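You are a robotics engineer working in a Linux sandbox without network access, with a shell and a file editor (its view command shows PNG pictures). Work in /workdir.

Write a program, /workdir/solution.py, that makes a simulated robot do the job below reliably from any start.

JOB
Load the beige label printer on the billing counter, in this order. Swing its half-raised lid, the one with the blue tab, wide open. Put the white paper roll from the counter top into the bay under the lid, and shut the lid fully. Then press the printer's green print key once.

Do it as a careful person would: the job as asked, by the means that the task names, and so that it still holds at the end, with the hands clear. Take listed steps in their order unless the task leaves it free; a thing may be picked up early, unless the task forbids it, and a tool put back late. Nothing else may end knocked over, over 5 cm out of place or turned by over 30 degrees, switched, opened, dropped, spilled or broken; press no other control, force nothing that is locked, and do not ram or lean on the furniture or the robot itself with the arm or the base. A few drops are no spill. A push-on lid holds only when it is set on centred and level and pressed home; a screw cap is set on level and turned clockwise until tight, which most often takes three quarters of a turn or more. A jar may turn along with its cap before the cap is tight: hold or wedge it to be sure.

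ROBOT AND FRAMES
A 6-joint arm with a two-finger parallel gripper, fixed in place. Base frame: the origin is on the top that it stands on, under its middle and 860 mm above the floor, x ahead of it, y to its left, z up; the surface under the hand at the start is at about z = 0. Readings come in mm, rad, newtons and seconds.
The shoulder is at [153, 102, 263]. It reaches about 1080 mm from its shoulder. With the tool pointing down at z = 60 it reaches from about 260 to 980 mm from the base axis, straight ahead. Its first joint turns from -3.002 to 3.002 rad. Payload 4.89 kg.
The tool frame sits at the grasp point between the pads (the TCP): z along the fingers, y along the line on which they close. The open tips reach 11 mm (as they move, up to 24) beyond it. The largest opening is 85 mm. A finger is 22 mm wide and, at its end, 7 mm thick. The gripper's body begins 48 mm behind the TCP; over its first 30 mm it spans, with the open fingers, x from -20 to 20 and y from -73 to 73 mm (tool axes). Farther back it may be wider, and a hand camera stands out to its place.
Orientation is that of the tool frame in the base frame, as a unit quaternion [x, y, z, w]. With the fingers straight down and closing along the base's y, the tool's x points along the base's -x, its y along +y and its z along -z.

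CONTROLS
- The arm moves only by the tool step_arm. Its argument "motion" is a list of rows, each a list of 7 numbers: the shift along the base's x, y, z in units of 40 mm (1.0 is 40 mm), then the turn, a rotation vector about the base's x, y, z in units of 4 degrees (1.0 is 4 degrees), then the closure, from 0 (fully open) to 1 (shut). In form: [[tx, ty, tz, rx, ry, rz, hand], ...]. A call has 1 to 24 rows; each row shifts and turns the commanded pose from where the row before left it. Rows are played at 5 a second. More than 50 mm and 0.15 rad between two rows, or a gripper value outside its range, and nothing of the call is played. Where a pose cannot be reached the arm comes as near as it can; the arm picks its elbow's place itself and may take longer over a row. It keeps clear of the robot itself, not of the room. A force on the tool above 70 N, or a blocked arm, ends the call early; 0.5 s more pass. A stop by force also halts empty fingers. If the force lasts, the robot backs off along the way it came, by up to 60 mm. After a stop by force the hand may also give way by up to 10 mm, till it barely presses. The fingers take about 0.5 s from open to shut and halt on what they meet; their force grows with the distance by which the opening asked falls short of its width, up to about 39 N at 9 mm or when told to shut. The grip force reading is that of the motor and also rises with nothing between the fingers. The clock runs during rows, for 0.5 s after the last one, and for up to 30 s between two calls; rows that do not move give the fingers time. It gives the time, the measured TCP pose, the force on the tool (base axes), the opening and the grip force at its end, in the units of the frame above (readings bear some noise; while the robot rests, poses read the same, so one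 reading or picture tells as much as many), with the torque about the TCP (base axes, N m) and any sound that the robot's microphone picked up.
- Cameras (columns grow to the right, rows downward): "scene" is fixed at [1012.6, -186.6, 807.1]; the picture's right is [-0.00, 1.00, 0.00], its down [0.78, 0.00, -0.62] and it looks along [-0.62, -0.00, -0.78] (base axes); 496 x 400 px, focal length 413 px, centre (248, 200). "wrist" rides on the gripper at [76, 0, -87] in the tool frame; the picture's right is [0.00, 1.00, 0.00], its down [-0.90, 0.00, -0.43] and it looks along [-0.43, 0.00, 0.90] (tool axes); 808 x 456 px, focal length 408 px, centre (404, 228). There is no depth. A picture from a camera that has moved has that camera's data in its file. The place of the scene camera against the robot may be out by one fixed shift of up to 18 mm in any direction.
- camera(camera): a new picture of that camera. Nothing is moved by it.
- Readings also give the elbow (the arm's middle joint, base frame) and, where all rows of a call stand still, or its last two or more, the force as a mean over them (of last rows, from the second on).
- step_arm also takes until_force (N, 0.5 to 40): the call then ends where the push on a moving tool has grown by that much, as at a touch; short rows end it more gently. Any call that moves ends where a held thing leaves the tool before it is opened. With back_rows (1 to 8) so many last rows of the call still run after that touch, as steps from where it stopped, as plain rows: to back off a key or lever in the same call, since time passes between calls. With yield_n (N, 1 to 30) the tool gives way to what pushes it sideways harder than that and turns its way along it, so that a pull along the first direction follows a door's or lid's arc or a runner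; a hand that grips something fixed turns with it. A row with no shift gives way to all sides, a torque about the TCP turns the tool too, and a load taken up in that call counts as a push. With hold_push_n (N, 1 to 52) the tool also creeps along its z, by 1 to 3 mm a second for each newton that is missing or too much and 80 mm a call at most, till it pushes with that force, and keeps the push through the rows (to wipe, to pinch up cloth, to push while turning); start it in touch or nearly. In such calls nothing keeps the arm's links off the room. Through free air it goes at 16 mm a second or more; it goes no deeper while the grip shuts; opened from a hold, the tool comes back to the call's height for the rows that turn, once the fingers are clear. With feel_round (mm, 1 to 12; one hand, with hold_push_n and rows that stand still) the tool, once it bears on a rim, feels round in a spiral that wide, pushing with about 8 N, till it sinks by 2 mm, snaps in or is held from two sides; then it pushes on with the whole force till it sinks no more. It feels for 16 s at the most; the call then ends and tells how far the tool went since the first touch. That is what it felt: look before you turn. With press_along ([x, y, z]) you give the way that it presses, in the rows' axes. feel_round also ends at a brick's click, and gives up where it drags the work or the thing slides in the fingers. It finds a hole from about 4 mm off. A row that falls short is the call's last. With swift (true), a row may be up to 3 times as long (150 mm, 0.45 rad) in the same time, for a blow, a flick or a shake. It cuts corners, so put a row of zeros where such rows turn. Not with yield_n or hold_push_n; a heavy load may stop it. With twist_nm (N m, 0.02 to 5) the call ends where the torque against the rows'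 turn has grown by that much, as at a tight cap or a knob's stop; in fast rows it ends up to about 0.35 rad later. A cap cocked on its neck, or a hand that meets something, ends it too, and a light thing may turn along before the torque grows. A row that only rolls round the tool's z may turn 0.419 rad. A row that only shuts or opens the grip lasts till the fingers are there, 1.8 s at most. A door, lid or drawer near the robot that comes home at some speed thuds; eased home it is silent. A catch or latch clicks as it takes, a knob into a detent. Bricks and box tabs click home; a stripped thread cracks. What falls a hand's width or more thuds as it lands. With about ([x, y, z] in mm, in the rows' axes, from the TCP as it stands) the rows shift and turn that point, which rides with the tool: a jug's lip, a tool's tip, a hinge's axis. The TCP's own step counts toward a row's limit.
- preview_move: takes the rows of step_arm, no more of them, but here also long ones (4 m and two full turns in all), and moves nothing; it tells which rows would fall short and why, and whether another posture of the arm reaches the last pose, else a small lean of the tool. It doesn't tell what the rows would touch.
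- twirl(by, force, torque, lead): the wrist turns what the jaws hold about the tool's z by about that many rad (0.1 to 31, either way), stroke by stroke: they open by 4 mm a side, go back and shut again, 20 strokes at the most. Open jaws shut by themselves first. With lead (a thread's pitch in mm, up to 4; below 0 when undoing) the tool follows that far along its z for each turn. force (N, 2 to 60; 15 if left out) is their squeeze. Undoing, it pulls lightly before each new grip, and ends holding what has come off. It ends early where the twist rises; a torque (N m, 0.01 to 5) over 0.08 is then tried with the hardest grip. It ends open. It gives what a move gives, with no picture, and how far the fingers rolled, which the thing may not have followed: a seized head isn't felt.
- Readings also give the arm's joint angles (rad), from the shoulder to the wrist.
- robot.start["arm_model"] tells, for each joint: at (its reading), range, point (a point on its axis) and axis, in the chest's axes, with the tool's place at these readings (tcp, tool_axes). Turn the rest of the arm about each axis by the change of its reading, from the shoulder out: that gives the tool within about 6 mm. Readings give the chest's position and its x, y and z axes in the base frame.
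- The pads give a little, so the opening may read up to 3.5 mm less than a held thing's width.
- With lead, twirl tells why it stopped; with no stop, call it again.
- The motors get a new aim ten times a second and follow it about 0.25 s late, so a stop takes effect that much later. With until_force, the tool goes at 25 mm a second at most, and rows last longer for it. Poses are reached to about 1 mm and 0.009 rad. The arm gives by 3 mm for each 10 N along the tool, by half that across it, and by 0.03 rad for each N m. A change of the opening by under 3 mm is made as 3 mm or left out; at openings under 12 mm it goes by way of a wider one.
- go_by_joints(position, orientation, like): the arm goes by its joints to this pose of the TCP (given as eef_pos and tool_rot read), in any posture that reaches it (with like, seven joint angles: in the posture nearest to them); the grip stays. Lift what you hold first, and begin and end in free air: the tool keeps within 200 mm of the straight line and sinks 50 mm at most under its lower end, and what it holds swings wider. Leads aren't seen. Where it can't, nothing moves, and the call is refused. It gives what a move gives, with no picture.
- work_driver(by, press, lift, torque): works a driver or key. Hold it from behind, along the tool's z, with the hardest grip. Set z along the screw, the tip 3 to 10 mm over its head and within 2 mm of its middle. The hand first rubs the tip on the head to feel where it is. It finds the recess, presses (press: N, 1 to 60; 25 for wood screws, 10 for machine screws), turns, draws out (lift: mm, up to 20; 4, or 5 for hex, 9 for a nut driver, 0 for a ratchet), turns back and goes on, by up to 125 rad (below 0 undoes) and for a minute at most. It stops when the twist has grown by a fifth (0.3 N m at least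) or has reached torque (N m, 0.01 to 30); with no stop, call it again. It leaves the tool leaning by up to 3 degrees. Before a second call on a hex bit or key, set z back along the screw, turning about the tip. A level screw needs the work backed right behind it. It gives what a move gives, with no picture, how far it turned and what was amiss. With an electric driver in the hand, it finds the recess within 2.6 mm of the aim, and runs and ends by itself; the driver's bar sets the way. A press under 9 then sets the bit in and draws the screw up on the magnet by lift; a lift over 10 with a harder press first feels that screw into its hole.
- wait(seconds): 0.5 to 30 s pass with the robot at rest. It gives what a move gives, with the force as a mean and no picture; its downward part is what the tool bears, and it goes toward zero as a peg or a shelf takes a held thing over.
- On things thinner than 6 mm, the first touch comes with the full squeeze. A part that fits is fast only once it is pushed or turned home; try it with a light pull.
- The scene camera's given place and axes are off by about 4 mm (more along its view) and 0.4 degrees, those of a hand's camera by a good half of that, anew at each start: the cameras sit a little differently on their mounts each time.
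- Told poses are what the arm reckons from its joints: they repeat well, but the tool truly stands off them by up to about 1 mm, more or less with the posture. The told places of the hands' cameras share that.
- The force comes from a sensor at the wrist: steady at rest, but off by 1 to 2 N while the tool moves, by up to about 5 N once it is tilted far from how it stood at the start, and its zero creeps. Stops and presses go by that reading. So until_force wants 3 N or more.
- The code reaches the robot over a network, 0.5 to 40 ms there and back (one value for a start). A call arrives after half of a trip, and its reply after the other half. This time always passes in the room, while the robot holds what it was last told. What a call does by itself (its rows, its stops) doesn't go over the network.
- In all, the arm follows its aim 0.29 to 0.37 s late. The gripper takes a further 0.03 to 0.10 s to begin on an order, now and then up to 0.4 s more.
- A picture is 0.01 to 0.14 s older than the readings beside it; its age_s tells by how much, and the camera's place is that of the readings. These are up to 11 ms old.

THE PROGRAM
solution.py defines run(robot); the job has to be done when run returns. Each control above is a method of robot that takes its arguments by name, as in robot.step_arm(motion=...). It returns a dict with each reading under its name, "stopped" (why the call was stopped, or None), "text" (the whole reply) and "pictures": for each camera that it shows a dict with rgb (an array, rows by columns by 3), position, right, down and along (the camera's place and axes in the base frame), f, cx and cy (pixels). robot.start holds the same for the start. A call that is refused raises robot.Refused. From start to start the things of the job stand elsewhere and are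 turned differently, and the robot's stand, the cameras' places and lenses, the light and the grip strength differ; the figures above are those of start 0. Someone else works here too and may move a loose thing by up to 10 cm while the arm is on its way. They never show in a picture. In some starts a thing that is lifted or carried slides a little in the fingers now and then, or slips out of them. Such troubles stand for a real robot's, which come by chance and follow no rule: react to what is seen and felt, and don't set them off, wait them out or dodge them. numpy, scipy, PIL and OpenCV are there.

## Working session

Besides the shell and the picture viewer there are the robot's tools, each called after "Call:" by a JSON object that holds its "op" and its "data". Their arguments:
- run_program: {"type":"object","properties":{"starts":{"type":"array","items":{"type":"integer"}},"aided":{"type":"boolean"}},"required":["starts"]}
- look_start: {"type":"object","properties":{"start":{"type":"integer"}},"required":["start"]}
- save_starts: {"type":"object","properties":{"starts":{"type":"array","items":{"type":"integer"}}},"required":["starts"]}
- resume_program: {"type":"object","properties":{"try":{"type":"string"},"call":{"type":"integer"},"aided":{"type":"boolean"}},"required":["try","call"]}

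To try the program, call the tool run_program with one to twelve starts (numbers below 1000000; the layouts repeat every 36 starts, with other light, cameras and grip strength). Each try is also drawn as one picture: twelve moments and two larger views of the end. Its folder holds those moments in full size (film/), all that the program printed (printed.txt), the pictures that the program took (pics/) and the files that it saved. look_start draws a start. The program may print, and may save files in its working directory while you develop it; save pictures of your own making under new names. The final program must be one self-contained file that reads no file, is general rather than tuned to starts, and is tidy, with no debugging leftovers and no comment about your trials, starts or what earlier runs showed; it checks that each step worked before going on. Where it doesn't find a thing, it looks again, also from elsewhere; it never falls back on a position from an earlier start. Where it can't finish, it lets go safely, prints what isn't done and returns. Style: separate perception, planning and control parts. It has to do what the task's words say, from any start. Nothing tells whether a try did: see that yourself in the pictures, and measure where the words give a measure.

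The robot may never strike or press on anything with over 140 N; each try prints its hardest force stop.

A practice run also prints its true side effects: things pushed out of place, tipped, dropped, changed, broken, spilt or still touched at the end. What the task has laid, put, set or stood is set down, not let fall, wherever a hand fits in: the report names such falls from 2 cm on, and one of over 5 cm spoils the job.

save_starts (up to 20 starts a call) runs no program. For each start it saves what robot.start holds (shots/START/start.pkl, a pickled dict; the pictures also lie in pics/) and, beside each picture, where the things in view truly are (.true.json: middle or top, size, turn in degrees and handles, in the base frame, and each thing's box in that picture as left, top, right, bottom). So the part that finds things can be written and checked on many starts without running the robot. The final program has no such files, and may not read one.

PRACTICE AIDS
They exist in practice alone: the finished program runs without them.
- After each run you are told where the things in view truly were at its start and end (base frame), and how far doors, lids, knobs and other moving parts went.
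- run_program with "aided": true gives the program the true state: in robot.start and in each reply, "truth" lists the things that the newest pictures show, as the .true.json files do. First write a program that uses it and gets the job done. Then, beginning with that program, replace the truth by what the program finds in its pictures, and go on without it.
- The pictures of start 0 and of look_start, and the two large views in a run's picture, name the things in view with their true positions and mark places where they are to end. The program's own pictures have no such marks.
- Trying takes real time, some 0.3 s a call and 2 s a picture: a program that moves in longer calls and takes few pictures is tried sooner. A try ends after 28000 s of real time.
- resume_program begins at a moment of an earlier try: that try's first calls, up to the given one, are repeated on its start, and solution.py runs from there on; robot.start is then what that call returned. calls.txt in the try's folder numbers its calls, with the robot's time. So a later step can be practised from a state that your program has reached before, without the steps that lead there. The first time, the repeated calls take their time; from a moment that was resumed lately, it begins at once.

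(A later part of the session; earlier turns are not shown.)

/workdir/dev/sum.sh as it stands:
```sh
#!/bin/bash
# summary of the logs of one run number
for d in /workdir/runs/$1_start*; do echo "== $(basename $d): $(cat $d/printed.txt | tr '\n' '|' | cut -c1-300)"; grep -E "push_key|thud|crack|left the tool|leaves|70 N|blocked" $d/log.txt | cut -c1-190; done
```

Call:
{"op": "run_program", "data": {"starts": [21,5,6,7,8,9,10,11]}}

```text
start 21: the program ran to its end; ended at 127 s after 126 calls; force stops 0; side effects: none; picture: runs/017_start21/film.png
truly, at the start (base frame, mm): label printer lid middle [548.0, 46.0, 126.0], turned to 30.0 degrees (shut 0.0, open 100.0); thermal paper roll middle [233.0, 216.0, 29.0], turned 95.0 degrees; label printer roll bay top [544.0, 50.0, 8.0], turned -135.0 degrees; label printer print key middle [496.0, 141.0, 85.0], slid to -0.0 (shut 0.0, open 3.0); label printer plug middle [656.0, -104.0, 150.0], turned -135.0 degrees; note checker plug middle [437.0, -323.0, 150.0], turned -135.0 degrees; label printer cord middle [626.0, -72.0, 35.0]; label printer middle [483.0, 112.0, 43.0], turned -135.0 degrees
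truly, at the end (base frame, mm): label printer lid middle [542.0, 51.0, 92.0], turned to -0.0 degrees (shut 0.0, open 100.0); label printer print key middle [497.0, 140.0, 85.0], slid to -0.0 (shut 0.0, open 3.0); label printer middle [483.0, 111.0, 43.0], turned -135.0 degrees; card reader pay key middle [583.0, 322.0, 38.0], slid to -0.0 (shut 0.0, open 3.0); label printer plug middle [656.0, -104.0, 150.0], turned -135.0 degrees; card reader middle [654.0, 280.0, 48.0], turned -135.0 degrees; banknote middle [184.0, 71.0, 0.0], its own corners [[211.0, 143.0, 0.0], [112.0, 44.0, 0.0], [157.0, -1.0, 0.0], [256.0, 98.0, 0.0]], 100% lying open; label printer cord middle [627.0, -72.0, 35.0]
truly, parts that move: label printer lid turns from 0 (shut) to 100 (open) degrees: 30 at the start, -0 to 100 on the way, -0 at the end; label printer print key slides from 0 (shut) to 3 (open) mm: -0 at the start, -0 to 3 on the way, -0 at the end; card reader pay key slides from 0 (shut) to 3 (open) mm: -0 at the start, -0 to -0 on the way, -0 at the end
Done: the roll is in the printer, the lid is shut and a label has been printed.

start 5: the program ran to its end; ended at 110 s after 61 calls; force stops 0; side effects: none; picture: runs/017_start5/film.png
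truly, at the start (base frame, mm): label printer lid middle [470.0, -256.0, 126.0], turned to 30.0 degrees (shut 0.0, open 100.0); thermal paper roll middle [403.0, 95.0, 29.0], turned -38.0 degrees; label printer roll bay top [470.0, -250.0, 8.0], turned 180.0 degrees; label printer print key middle [500.0, -152.0, 85.0], slid to -0.0 (shut 0.0, open 3.0); note checker plug middle [130.0, -438.0, 150.0], turned 180.0 degrees; label printer plug middle [440.0, -438.0, 150.0], turned 180.0 degrees; note checker middle [130.0, -260.0, 65.0], turned 180.0 degrees; note checker cord middle [132.0, -402.0, 37.0]; label printer cord middle [442.0, -394.0, 35.0]
truly, at the end (base frame, mm): label printer lid middle [470.0, -247.0, 92.0], turned to -0.0 degrees (shut 0.0, open 100.0); label printer print key middle [500.0, -152.0, 85.0], slid to -0.0 (shut 0.0, open 3.0); label printer middle [470.0, -163.0, 43.0], turned 180.0 degrees; card reader pay key middle [690.0, -85.0, 38.0], slid to -0.0 (shut 0.0, open 3.0); label printer plug middle [440.0, -438.0, 150.0], turned 180.0 degrees; card reader middle [710.0, -165.0, 48.0], turned 180.0 degrees; label printer cord middle [442.0, -394.0, 35.0]; banknote middle [230.0, 20.0, 0.0], its own corners [[300.0, 52.0, 0.0], [160.0, 52.0, 0.0], [160.0, -12.0, 0.0], [300.0, -12.0, 0.0]], 100% lying open
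truly, parts that move: label printer lid turns from 0 (shut) to 100 (open) degrees: 30 at the start, -0 to 100 on the way, -0 at the end; label printer print key slides from 0 (shut) to 3 (open) mm: -0 at the start, -0 to 3 on the way, -0 at the end; card reader pay key slides from 0 (shut) to 3 (open) mm: -0 at the start, -0 to -0 on the way, -0 at the end
Done: the roll is in the printer, the lid is shut and a label has been printed.

start 6: the program ran to its end; ended at 123 s after 72 calls; force stops 0; side effects: none; picture: runs/017_start6/film.png
truly, at the start (base frame, mm): label printer lid middle [470.0, -356.0, 126.0], turned to 30.0 degrees (shut 0.0, open 100.0); thermal paper roll middle [751.0, -111.0, 29.0], turned -80.0 degrees; label printer print key middle [500.0, -252.0, 85.0], slid to -0.0 (shut 0.0, open 3.0); label printer plug middle [440.0, -538.0, 150.0], turned 180.0 degrees; note checker plug middle [130.0, -538.0, 150.0], turned 180.0 degrees; note checker middle [130.0, -360.0, 65.0], turned 180.0 degrees; label printer cord middle [442.0, -494.0, 35.0]; note checker cord middle [132.0, -502.0, 37.0]; label printer middle [470.0, -263.0, 43.0], turned 180.0 degrees
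truly, at the end (base frame, mm): label printer lid middle [470.0, -347.0, 92.0], turned to -0.0 degrees (shut 0.0, open 100.0); label printer print key middle [500.0, -252.0, 85.0], slid to -0.0 (shut 0.0, open 3.0); label printer middle [470.0, -263.0, 43.0], turned 180.0 degrees; card reader pay key middle [690.0, -185.0, 38.0], slid to -0.0 (shut 0.0, open 3.0); label printer plug middle [440.0, -538.0, 150.0], turned 180.0 degrees; card reader middle [710.0, -265.0, 48.0], turned 180.0 degrees; label printer cord middle [442.0, -494.0, 35.0]; banknote middle [230.0, -80.0, 0.0], its own corners [[300.0, -48.0, 0.0], [160.0, -48.0, 0.0], [160.0, -112.0, 0.0], [300.0, -112.0, 0.0]], 100% lying open; voucher card middle [700.0, -20.0, 1.0], turned -172.0 degrees; card reader plug middle [710.0, -538.0, 150.0], turned 180.0 degrees
truly, parts that move: label printer lid turns from 0 (shut) to 100 (open) degrees: 30 at the start, -0 to 100 on the way, -0 at the end; label printer print key slides from 0 (shut) to 3 (open) mm: -0 at the start, -0 to 3 on the way, -0 at the end; card reader pay key slides from 0 (shut) to 3 (open) mm: -0 at the start, -0 to -0 on the way, -0 at the end
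Done: the roll is in the printer, the lid is shut and a label has been printed.

start 7: the program ran to its end; ended at 126 s after 73 calls; force stops 0; side effects: none; picture: runs/017_start7/film.png
truly, at the start (base frame, mm): label printer lid middle [469.0, -305.0, 126.0], turned to 30.0 degrees (shut 0.0, open 100.0); thermal paper roll middle [596.0, -99.0, 29.0], turned -131.0 degrees; label printer roll bay top [469.0, -300.0, 8.0], turned -180.0 degrees; label printer print key middle [499.0, -201.0, 85.0], slid to -0.0 (shut 0.0, open 3.0); label printer middle [469.0, -212.0, 43.0], turned -180.0 degrees; card reader pay key middle [689.0, -135.0, 38.0], slid to -0.0 (shut 0.0, open 3.0); card reader middle [709.0, -215.0, 48.0], turned -180.0 degrees; voucher card middle [699.0, 30.0, 1.0], turned -172.0 degrees; label printer plug middle [439.0, -487.0, 150.0], turned -180.0 degrees
truly, at the end (base frame, mm): label printer lid middle [469.0, -297.0, 92.0], turned to -0.0 degrees (shut 0.0, open 100.0); label printer print key middle [499.0, -202.0, 85.0], slid to -0.0 (shut 0.0, open 3.0); label printer middle [469.0, -213.0, 43.0], turned 180.0 degrees; card reader pay key middle [689.0, -135.0, 38.0], slid to -0.0 (shut 0.0, open 3.0); label printer plug middle [439.0, -487.0, 150.0], turned -180.0 degrees; card reader middle [709.0, -215.0, 48.0], turned -180.0 degrees; label printer cord middle [441.0, -444.0, 35.0]; banknote middle [229.0, -30.0, 0.0], its own corners [[299.0, 2.0, 0.0], [159.0, 2.0, 0.0], [159.0, -62.0, 0.0], [299.0, -62.0, 0.0]], 100% lying open; voucher card middle [699.0, 30.0, 1.0], turned -172.0 degrees; card reader plug middle [709.0, -487.0, 150.0], turned -180.0 degrees
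truly, parts that move: label printer lid turns from 0 (shut) to 100 (open) degrees: 30 at the start, -0 to 100 on the way, -0 at the end; label printer print key slides from 0 (shut) to 3 (open) mm: -0 at the start, -0 to 3 on the way, -0 at the end; card reader pay key slides from 0 (shut) to 3 (open) mm: -0 at the start, -0 to -0 on the way, -0 at the end
The roll slipped out of the fingers; looking for it again.
Done: the roll is in the printer, the lid is shut and a label has been printed.

start 8: the program ran to its end; ended at 111 s after 62 calls; force stops 0; side effects: none; picture: runs/017_start8/film.png
truly, at the start (base frame, mm): label printer lid middle [420.0, -356.0, 126.0], turned to 30.0 degrees (shut 0.0, open 100.0); thermal paper roll middle [733.0, -45.0, 29.0], turned 163.0 degrees; label printer roll bay top [420.0, -350.0, 8.0], turned 180.0 degrees; label printer print key middle [450.0, -252.0, 85.0], slid to -0.0 (shut 0.0, open 3.0); note checker plug middle [80.0, -538.0, 150.0], turned 180.0 degrees; note checker middle [80.0, -360.0, 65.0], turned 180.0 degrees; label printer plug middle [390.0, -538.0, 150.0], turned 180.0 degrees; note checker cord middle [82.0, -502.0, 37.0]; label printer cord middle [392.0, -494.0, 35.0]
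truly, at the end (base frame, mm): label printer lid middle [420.0, -347.0, 92.0], turned to -0.0 degrees (shut 0.0, open 100.0); label printer print key middle [450.0, -252.0, 85.0], slid to -0.0 (shut 0.0, open 3.0); label printer middle [420.0, -263.0, 43.0], turned 180.0 degrees; card reader pay key middle [640.0, -185.0, 38.0], slid to -0.0 (shut 0.0, open 3.0); label printer plug middle [390.0, -538.0, 150.0], turned 180.0 degrees; card reader middle [660.0, -265.0, 48.0], turned 180.0 degrees; label printer cord middle [392.0, -494.0, 35.0]; banknote middle [180.0, -80.0, 0.0], its own corners [[250.0, -48.0, 0.0], [110.0, -48.0, 0.0], [110.0, -112.0, 0.0], [250.0, -112.0, 0.0]], 100% lying open; voucher card middle [650.0, -20.0, 1.0], turned -172.0 degrees; card reader plug middle [660.0, -538.0, 150.0], turned 180.0 degrees
truly, parts that move: label printer lid turns from 0 (shut) to 100 (open) degrees: 30 at the start, -0 to 100 on the way, -0 at the end; label printer print key slides from 0 (shut) to 3 (open) mm: -0 at the start, -0 to 2.6 on the way, -0 at the end; card reader pay key slides from 0 (shut) to 3 (open) mm: -0 at the start, -0 to -0 on the way, -0 at the end
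Done: the roll is in the printer, the lid is shut and a label has been printed.

start 9: the program ran to its end; ended at 111 s after 61 calls; force stops 0; side effects: none; picture: runs/017_start9/film.png
truly, at the start (base frame, mm): label printer lid middle [469.0, -355.0, 126.0], turned to 30.0 degrees (shut 0.0, open 100.0); thermal paper roll middle [533.0, 82.0, 29.0], turned 163.0 degrees; label printer print key middle [499.0, -251.0, 85.0], slid to -0.0 (shut 0.0, open 3.0); label printer plug middle [439.0, -537.0, 150.0], turned -180.0 degrees; card reader plug middle [709.0, -537.0, 150.0], turned -180.0 degrees; label printer cord middle [441.0, -494.0, 35.0]; label printer middle [469.0, -262.0, 43.0], turned -180.0 degrees; note checker plug middle [129.0, -538.0, 150.0], turned -180.0 degrees
truly, at the end (base frame, mm): label printer lid middle [469.0, -347.0, 92.0], turned to -0.0 degrees (shut 0.0, open 100.0); label printer print key middle [499.0, -252.0, 85.0], slid to -0.0 (shut 0.0, open 3.0); label printer middle [469.0, -263.0, 43.0], turned 180.0 degrees; card reader pay key middle [689.0, -185.0, 38.0], slid to -0.0 (shut 0.0, open 3.0); label printer plug middle [439.0, -537.0, 150.0], turned -180.0 degrees; card reader middle [709.0, -265.0, 48.0], turned -180.0 degrees; label printer cord middle [441.0, -494.0, 35.0]; banknote middle [229.0, -80.0, 0.0], its own corners [[299.0, -48.0, 0.0], [159.0, -48.0, 0.0], [159.0, -112.0, 0.0], [299.0, -112.0, 0.0]], 100% lying open
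truly, parts that move: label printer lid turns from 0 (shut) to 100 (open) degrees: 30 at the start, -0 to 100 on the way, -0 at the end; label printer print key slides from 0 (shut) to 3 (open) mm: -0 at the start, -0 to 3 on the way, -0 at the end; card reader pay key slides from 0 (shut) to 3 (open) mm: -0 at the start, -0 to -0 on the way, -0 at the end; pens drawer slides from 0 (shut) to 336 (open) mm: 0 at the start, 0 to 0 on the way, 0 at the end
Done: the roll is in the printer, the lid is shut and a label has been printed.

start 10: the program ran to its end; ended at 106 s after 61 calls; force stops 0; side effects: none; picture: runs/017_start10/film.png
truly, at the start (base frame, mm): label printer lid middle [420.0, -306.0, 126.0], turned to 30.0 degrees (shut 0.0, open 100.0); thermal paper roll middle [375.0, 2.0, 29.0], turned -41.0 degrees; label printer roll bay top [420.0, -300.0, 8.0], turned 180.0 degrees; label printer print key middle [450.0, -202.0, 85.0], slid to -0.0 (shut 0.0, open 3.0); card reader pay key middle [640.0, -135.0, 38.0], slid to -0.0 (shut 0.0, open 3.0); label printer middle [420.0, -213.0, 43.0], turned 180.0 degrees; voucher card middle [650.0, 30.0, 1.0], turned -172.0 degrees
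truly, at the end (base frame, mm): label printer lid middle [420.0, -297.0, 92.0], turned to -0.0 degrees (shut 0.0, open 100.0); label printer print key middle [450.0, -202.0, 85.0], slid to -0.0 (shut 0.0, open 3.0); label printer middle [420.0, -213.0, 43.0], turned 180.0 degrees; card reader pay key middle [640.0, -135.0, 38.0], slid to -0.0 (shut 0.0, open 3.0); label printer plug middle [390.0, -488.0, 150.0], turned 180.0 degrees; card reader middle [660.0, -215.0, 48.0], turned 180.0 degrees; label printer cord middle [392.0, -444.0, 35.0]; banknote middle [180.0, -30.0, 0.0], its own corners [[250.0, 2.0, 0.0], [110.0, 2.0, 0.0], [110.0, -62.0, 0.0], [250.0, -62.0, 0.0]], 100% lying open
truly, parts that move: label printer lid turns from 0 (shut) to 100 (open) degrees: 30 at the start, -0 to 100 on the way, -0 at the end; label printer print key slides from 0 (shut) to 3 (open) mm: -0 at the start, -0 to 2.4 on the way, -0 at the end; card reader pay key slides from 0 (shut) to 3 (open) mm: -0 at the start, -0 to -0 on the way, -0 at the end
Done: the roll is in the printer, the lid is shut and a label has been printed.

start 11: the program ran to its end; ended at 109 s after 61 calls; force stops 0; side effects: none; picture: runs/017_start11/film.png
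truly, at the start (base frame, mm): label printer lid middle [469.0, -305.0, 126.0], turned to 30.0 degrees (shut 0.0, open 100.0); thermal paper roll middle [611.0, -107.0, 29.0], turned -5.0 degrees; label printer roll bay top [469.0, -300.0, 8.0], turned -180.0 degrees; label printer print key middle [499.0, -201.0, 85.0], slid to -0.0 (shut 0.0, open 3.0); voucher card middle [699.0, 30.0, 1.0], turned -172.0 degrees; card reader pay key middle [689.0, -135.0, 38.0], slid to -0.0 (shut 0.0, open 3.0)
truly, at the end (base frame, mm): label printer lid middle [469.0, -297.0, 92.0], turned to -0.0 degrees (shut 0.0, open 100.0); label printer print key middle [499.0, -202.0, 85.0], slid to -0.0 (shut 0.0, open 3.0); label printer middle [469.0, -213.0, 43.0], turned 180.0 degrees; card reader pay key middle [689.0, -135.0, 38.0], slid to -0.0 (shut 0.0, open 3.0); label printer plug middle [439.0, -487.0, 150.0], turned -180.0 degrees; card reader middle [709.0, -215.0, 48.0], turned -180.0 degrees; label printer cord middle [441.0, -444.0, 35.0]; banknote middle [229.0, -30.0, 0.0], its own corners [[299.0, 2.0, 0.0], [159.0, 2.0, 0.0], [159.0, -62.0, 0.0], [299.0, -62.0, 0.0]], 100% lying open
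truly, parts that move: label printer lid turns from 0 (shut) to 100 (open) degrees: 30 at the start, -0 to 100 on the way, -0 at the end; label printer print key slides from 0 (shut) to 3 (open) mm: -0 at the start, -0 to 3 on the way, -0 at the end; card reader pay key slides from 0 (shut) to 3 (open) mm: -0 at the start, -0 to -0 on the way, -0 at the end
Done: the roll is in the printer, the lid is shut and a label has been printed.
```

```bash
cd /workdir && dev/sum.sh 017
```

```text
== 017_start10: Done: the roll is in the printer, the lid is shut and a label has been printed.|
99.4 move<push_key<press_key 9  [451.6, -188.7, 112.2] F [0.6, 3.1, 0.7] gap 0.0 q7 0.374  click 
101.2 move<push_key<press_key 6  [452.5, -180.3, 111.4] F [0.3, -0.1, 0.3] gap 0.0 q7 0.389   
== 017_start11: Done: the roll is in the printer, the lid is shut and a label has been printed.|
102.3 move<push_key<press_key 9  [501.7, -189.4, 111.2] F [-1.0, 2.3, 0.6] gap 0.0 q7 0.447  click 
104.1 move<push_key<press_key 6  [501.3, -182.4, 111.2] F [-0.5, -0.5, 0.3] gap 0.0 q7 0.459   
== 017_start21: Done: the roll is in the printer, the lid is shut and a label has been printed.|
118.7 move<push_key<press_key 9  [486.4, 151.5, 111.3] F [-1.0, 1.5, 0.3] gap 0.0 q7 0.38   
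120.1 move<push_key<press_key 4  [488.5, 149.0, 111.5] F [-2.7, 3.3, 0.8] gap 0.0 q7 0.374  click 
122.2 move<push_key<press_key 7  [481.0, 156.5, 111.1] F [-0.4, -0.8, 0.1] gap 0.0 q7 0.394   
== 017_start5: Done: the roll is in the printer, the lid is shut and a label has been printed.|
103.2 move<push_key<press_key 9  [502.7, -140.4, 112.1] F [-0.5, 3.0, 1.0] gap 0.0 q7 0.536  click 
105.1 move<push_key<press_key 6  [502.2, -132.2, 111.9] F [-0.4, -0.4, 0.9] gap 0.0 q7 0.548   
== 017_start6: Done: the roll is in the printer, the lid is shut and a label has been printed.|
116.8 move<push_key<press_key 9  [501.8, -238.8, 111.0] F [-1.2, 3.3, 0.4] gap 0.0 q7 0.372  click 
118.7 move<push_key<press_key 6  [501.7, -230.5, 111.3] F [-0.2, -1.0, -0.2] gap 0.0 q7 0.384   
== 017_start7: The roll slipped out of the fingers; looking for it again.|Done: the roll is in the printer, the lid is shut and a label has been printed.|
54.5 move<load_roll 7  [596.0, -99.4, 162.8] F [-0.4, 0.5, 0.0] gap 14.8 q7 1.93 stopped in row 7: the held thing left the tool; the commande thud 
119.7 move<push_key<press_key 9  [501.3, -190.2, 111.5] F [-0.7, 4.0, 1.4] gap 0.0 q7 0.445  click 
121.5 move<push_key<press_key 6  [501.1, -182.6, 111.5] F [-0.2, -0.6, 0.5] gap 0.0 q7 0.463   
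== 017_start8: Done: the roll is in the printer, the lid is shut and a label has been printed.|
104.4 move<push_key<press_key 9  [452.2, -238.9, 110.8] F [0.6, 2.3, 0.0] gap 0.0 q7 0.291  click 
106.3 move<push_key<press_key 6  [451.5, -230.8, 111.3] F [-0.3, -0.8, 0.5] gap 0.0 q7 0.304   
== 017_start9: Done: the roll is in the printer, the lid is shut and a label has been printed.|
104.2 move<push_key<press_key 9  [500.4, -239.7, 110.6] F [0.2, 3.2, 0.4] gap 0.0 q7 0.375  click 
106.1 move<push_key<press_key 6  [500.2, -232.3, 111.3] F [0.2, -0.2, -0.6] gap 0.0 q7 0.387   
```

```bash
cd /workdir && grep -v preview runs/017_start7/log.txt | cut -c1-230 | sed -n 22,62p; grep -v preview runs/017_start21/log.txt | cut -c1-200 | sed -n 22,50p
```

```text
39.0 nudge<set_gap<look_from<watch_printer 1  [468.9, -215.3, 329.3] F [-0.7, -0.1, 0.9] gap 85.2 q7 0.794   
   picture 5 wrist
    track_printer (('', [468.2, -364.9, -0.3, 97.3]), 0.82)
   picture 6 scene
    find_rolls [((True, [604.2, -108.5, 28.5, 0.0]), 1.05), ((False, [335.4, -49.7, 71.2, 91.3]), 0.85), ((False, [235.7, -43.5, 28.5, 94.3]), 0.66), ((False, [-65.5, -281.7, 28.5, 69.0]), 0.62)]
42.9 move<travel<look_from<find_roll 10  [604.6, -108.8, 219.3] F [-0.1, 1.0, 1.1] gap 85.2 q7 1.14   
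   picture 7 wrist
    find_rolls [((True, [596.3, -99.7, 28.5, 0.0]), 1.07)]
    grasps (192, [(-45, 0.0, 85.0, 51.0), (45, 0.0, 85.0, 51.0), (-60, 0.0, 85.0, 51.0)])
47.8 move<take_roll<load_roll 17  [596.6, -99.6, 95.5] F [0.1, 0.2, 0.6] gap 85.2 q7 1.927   
   picture 8 wrist
    find_rolls [((True, [596.2, -99.5, 28.2, 0.0]), 1.08)]
50.6 feel<take_roll<load_roll 5 {'until_force': 5.0} [596.5, -99.7, 51.1] F [0.2, 0.4, 1.6] gap 85.2 q7 1.927   
52.3 nudge<set_gap<take_roll<load_roll 1  [596.5, -99.7, 51.4] F [-0.5, 0.8, 3.8] gap 55.6 q7 1.927   
54.5 move<load_roll 7  [596.0, -99.4, 162.8] F [-0.4, 0.5, 0.0] gap 14.8 q7 1.93 stopped in row 7: the held thing left the tool; the commande thud 
56.0 load_roll 0 {'seconds': 1.0} [596.0, -99.3, 162.8] F [-0.1, 0.6, 0.1] gap 0.0 q7 1.93   
59.6 move<travel<look_from<find_roll 15  [596.0, -99.1, 218.6] F [0.2, 0.6, 0.4] gap 0.0 q7 1.141   
61.0 nudge<set_gap<look_from<find_roll 1  [596.0, -99.1, 218.6] F [0.3, 1.0, 0.5] gap 84.8 q7 1.141   
   picture 9 wrist
    find_rolls [((True, [596.2, -100.0, 28.5, 0.0]), 1.07)]
    grasps (192, [(-45, 0.0, 85.0, 51.0), (45, 0.0, 85.0, 51.0), (-60, 0.0, 85.0, 51.0)])
65.9 move<take_roll<load_roll 17  [595.5, -99.8, 96.1] F [-0.6, 0.6, 1.3] gap 84.8 q7 1.927   
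   picture 10 wrist
    find_rolls [((True, [596.2, -99.7, 28.2, 0.0]), 1.08)]
68.7 feel<take_roll<load_roll 5 {'until_force': 5.0} [596.4, -100.1, 50.9] F [0.5, 0.5, 0.6] gap 84.8 q7 1.927   
70.5 nudge<set_gap<take_roll<load_roll 1  [596.2, -100.0, 51.0] F [0.0, 0.7, 1.0] gap 55.6 q7 1.929   
72.6 move<load_roll 7  [595.9, -99.9, 163.1] F [0.2, 0.9, -0.9] gap 55.6 q7 1.927   
75.6 move<load_roll 12  [468.4, -302.1, 162.9] F [-0.1, 1.1, -0.5] gap 55.6 q7 1.457   
80.7 feel<set_down<load_roll 11 {'until_force': 4.0} [469.2, -300.9, 58.9] F [-0.4, -0.3, 1.1] gap 55.6 q7 1.459 stopped in row 11: the force on the tool changed by as much   
82.1 nudge<set_gap<set_down<load_roll 1  [469.2, -300.9, 58.8] F [-0.2, 0.2, 0.6] gap 62.7 q7 1.45   
86.2 move<travel<look_from<watch_printer 17  [468.7, -213.9, 330.6] F [0.1, 0.4, 0.4] gap 62.7 q7 0.801   
87.2 nudge<set_gap<look_from<watch_printer 1  [468.7, -213.9, 330.6] F [0.0, 0.4, 0.3] gap 84.8 q7 0.801   
   picture 11 wrist
    track_printer (('', [468.3, -365.0, -0.3, 97.2]), 0.85)
    bay_is_loaded True
88.4 nudge<set_gap<push_lid<shut_lid 1  [468.7, -213.9, 330.6] F [0.0, 0.3, 0.2] gap 60.0 q7 0.801   
90.8 move<push_lid<shut_lid 9  [467.9, -413.9, 267.5] F [0.2, -0.3, 1.1] gap 60.0 q7 0.552   
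100.7 feel<push_lid<shut_lid 24 {'until_force': 8.0} [469.0, -272.3, 142.3] F [0.7, 0.6, 0.4] gap 60.0 q7 0.714   
102.1 feel<push_lid<shut_lid 2 {'until_force': 8.0} [468.7, -268.7, 123.2] F [0.1, 0.0, 1.3] gap 60.0 q7 0.719   
104.9 feel<push_lid<shut_lid 14 {'until_force': 6.0} [469.2, -267.8, 115.1] F [-0.3, 0.6, 2.0] gap 60.0 q7 0.717 stopped in row 11: the force on the tool changed by as much   
    lid_lift 0.2921654407975467
39.4 nudge<set_gap<look_from<watch_printer 1  [481.1, 110.5, 330.4] F [-0.1, -0.5, -0.1] gap 85.2 q7 0.728   
   picture 5 wrist
    track_printer (('', [588.7, 4.1, 45.0, 98.8]), 0.85)
   picture 6 scene
    find_rolls [((True, [224.6, 209.2, 28.5, 0.0]), 1.05), ((False, [414.6, 57.6, 28.6, 135.0]), 0.63), ((False, [-418.4, 42.4, 28.5, 12.8]), 0.63)]
44.0 move<travel<look_from<find_roll 13  [224.9, 209.9, 217.9] F [-0.2, 0.0, 0.4] gap 85.2 q7 1.161   
   picture 7 wrist
    find_rolls [((True, [232.1, 216.2, 28.6, 0.0]), 1.07)]
    grasps (192, [(0, 0.0, 85.0, 51.0), (90, 0.0, 85.0, 51.0), (-15, 0.0, 85.0, 51.0)])
49.5 move<take_roll<load_roll 17  [231.6, 215.5, 96.6] F [0.2, -0.4, 0.4] gap 85.2 q7 2.107   
   picture 8 wrist
    find_rolls []
53.9 move<travel<look_from<find_roll 17  [232.9, 217.2, 218.3] F [-0.1, 0.1, 0.3] gap 85.2 q7 2.786   
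   picture 9 wrist
    find_rolls [((True, [291.1, 178.1, 28.6, 0.0]), 1.07)]
59.2 move<travel<look_from<find_roll 20  [291.7, 177.8, 218.5] F [0.0, -0.2, -0.2] gap 85.2 q7 0.969   
   picture 10 wrist
    find_rolls [((True, [290.7, 177.0, 28.6, 0.0]), 1.07)]
    grasps (192, [(90, 0.0, 85.0, 51.0), (75, 0.0, 85.0, 51.0), (105, 0.0, 85.0, 51.0)])
64.2 move<take_roll<load_roll 17  [290.6, 177.5, 95.9] F [0.0, -0.2, -0.1] gap 85.2 q7 0.171   
   picture 11 wrist
    find_rolls [((True, [290.6, 175.8, 28.6, 0.0]), 1.08), ((True, [290.3, 175.8, 29.2, 0.0]), 1.0)]
66.9 feel<take_roll<load_roll 5 {'until_force': 5.0} [290.5, 176.8, 51.5] F [0.1, 0.0, 0.1] gap 85.2 q7 0.183   
69.0 nudge<set_gap<take_roll<load_roll 1  [290.6, 176.9, 51.8] F [-0.2, 0.0, -0.2] gap 55.2 q7 0.182   
71.1 move<load_roll 7  [289.8, 176.6, 162.2] F [-0.1, -0.2, -0.8] gap 55.2 q7 0.182   
74.4 move<load_roll 13  [544.5, 48.8, 162.5] F [0.1, 0.0, -0.8] gap 55.2 q7 -0.188   
79.5 feel<set_down<load_roll 11 {'until_force': 4.0} [543.4, 49.9, 59.5] F [0.5, -0.1, 1.3] gap 55.2 q7 -0.176 stopped in row 11: the force on the tool changed by as much   
80.6 nudge<set_gap<set_down<load_roll 1  [543.4, 49.9, 59.4] F [0.0, -0.3, 0.5] gap 63.2 q7 -0.176   
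84.7 move<travel<look_from<watch_printer 17  [483.0, 110.5, 330.7] F [0.2, 0.0, -0.2] gap 63.2 q7 0.726   
```

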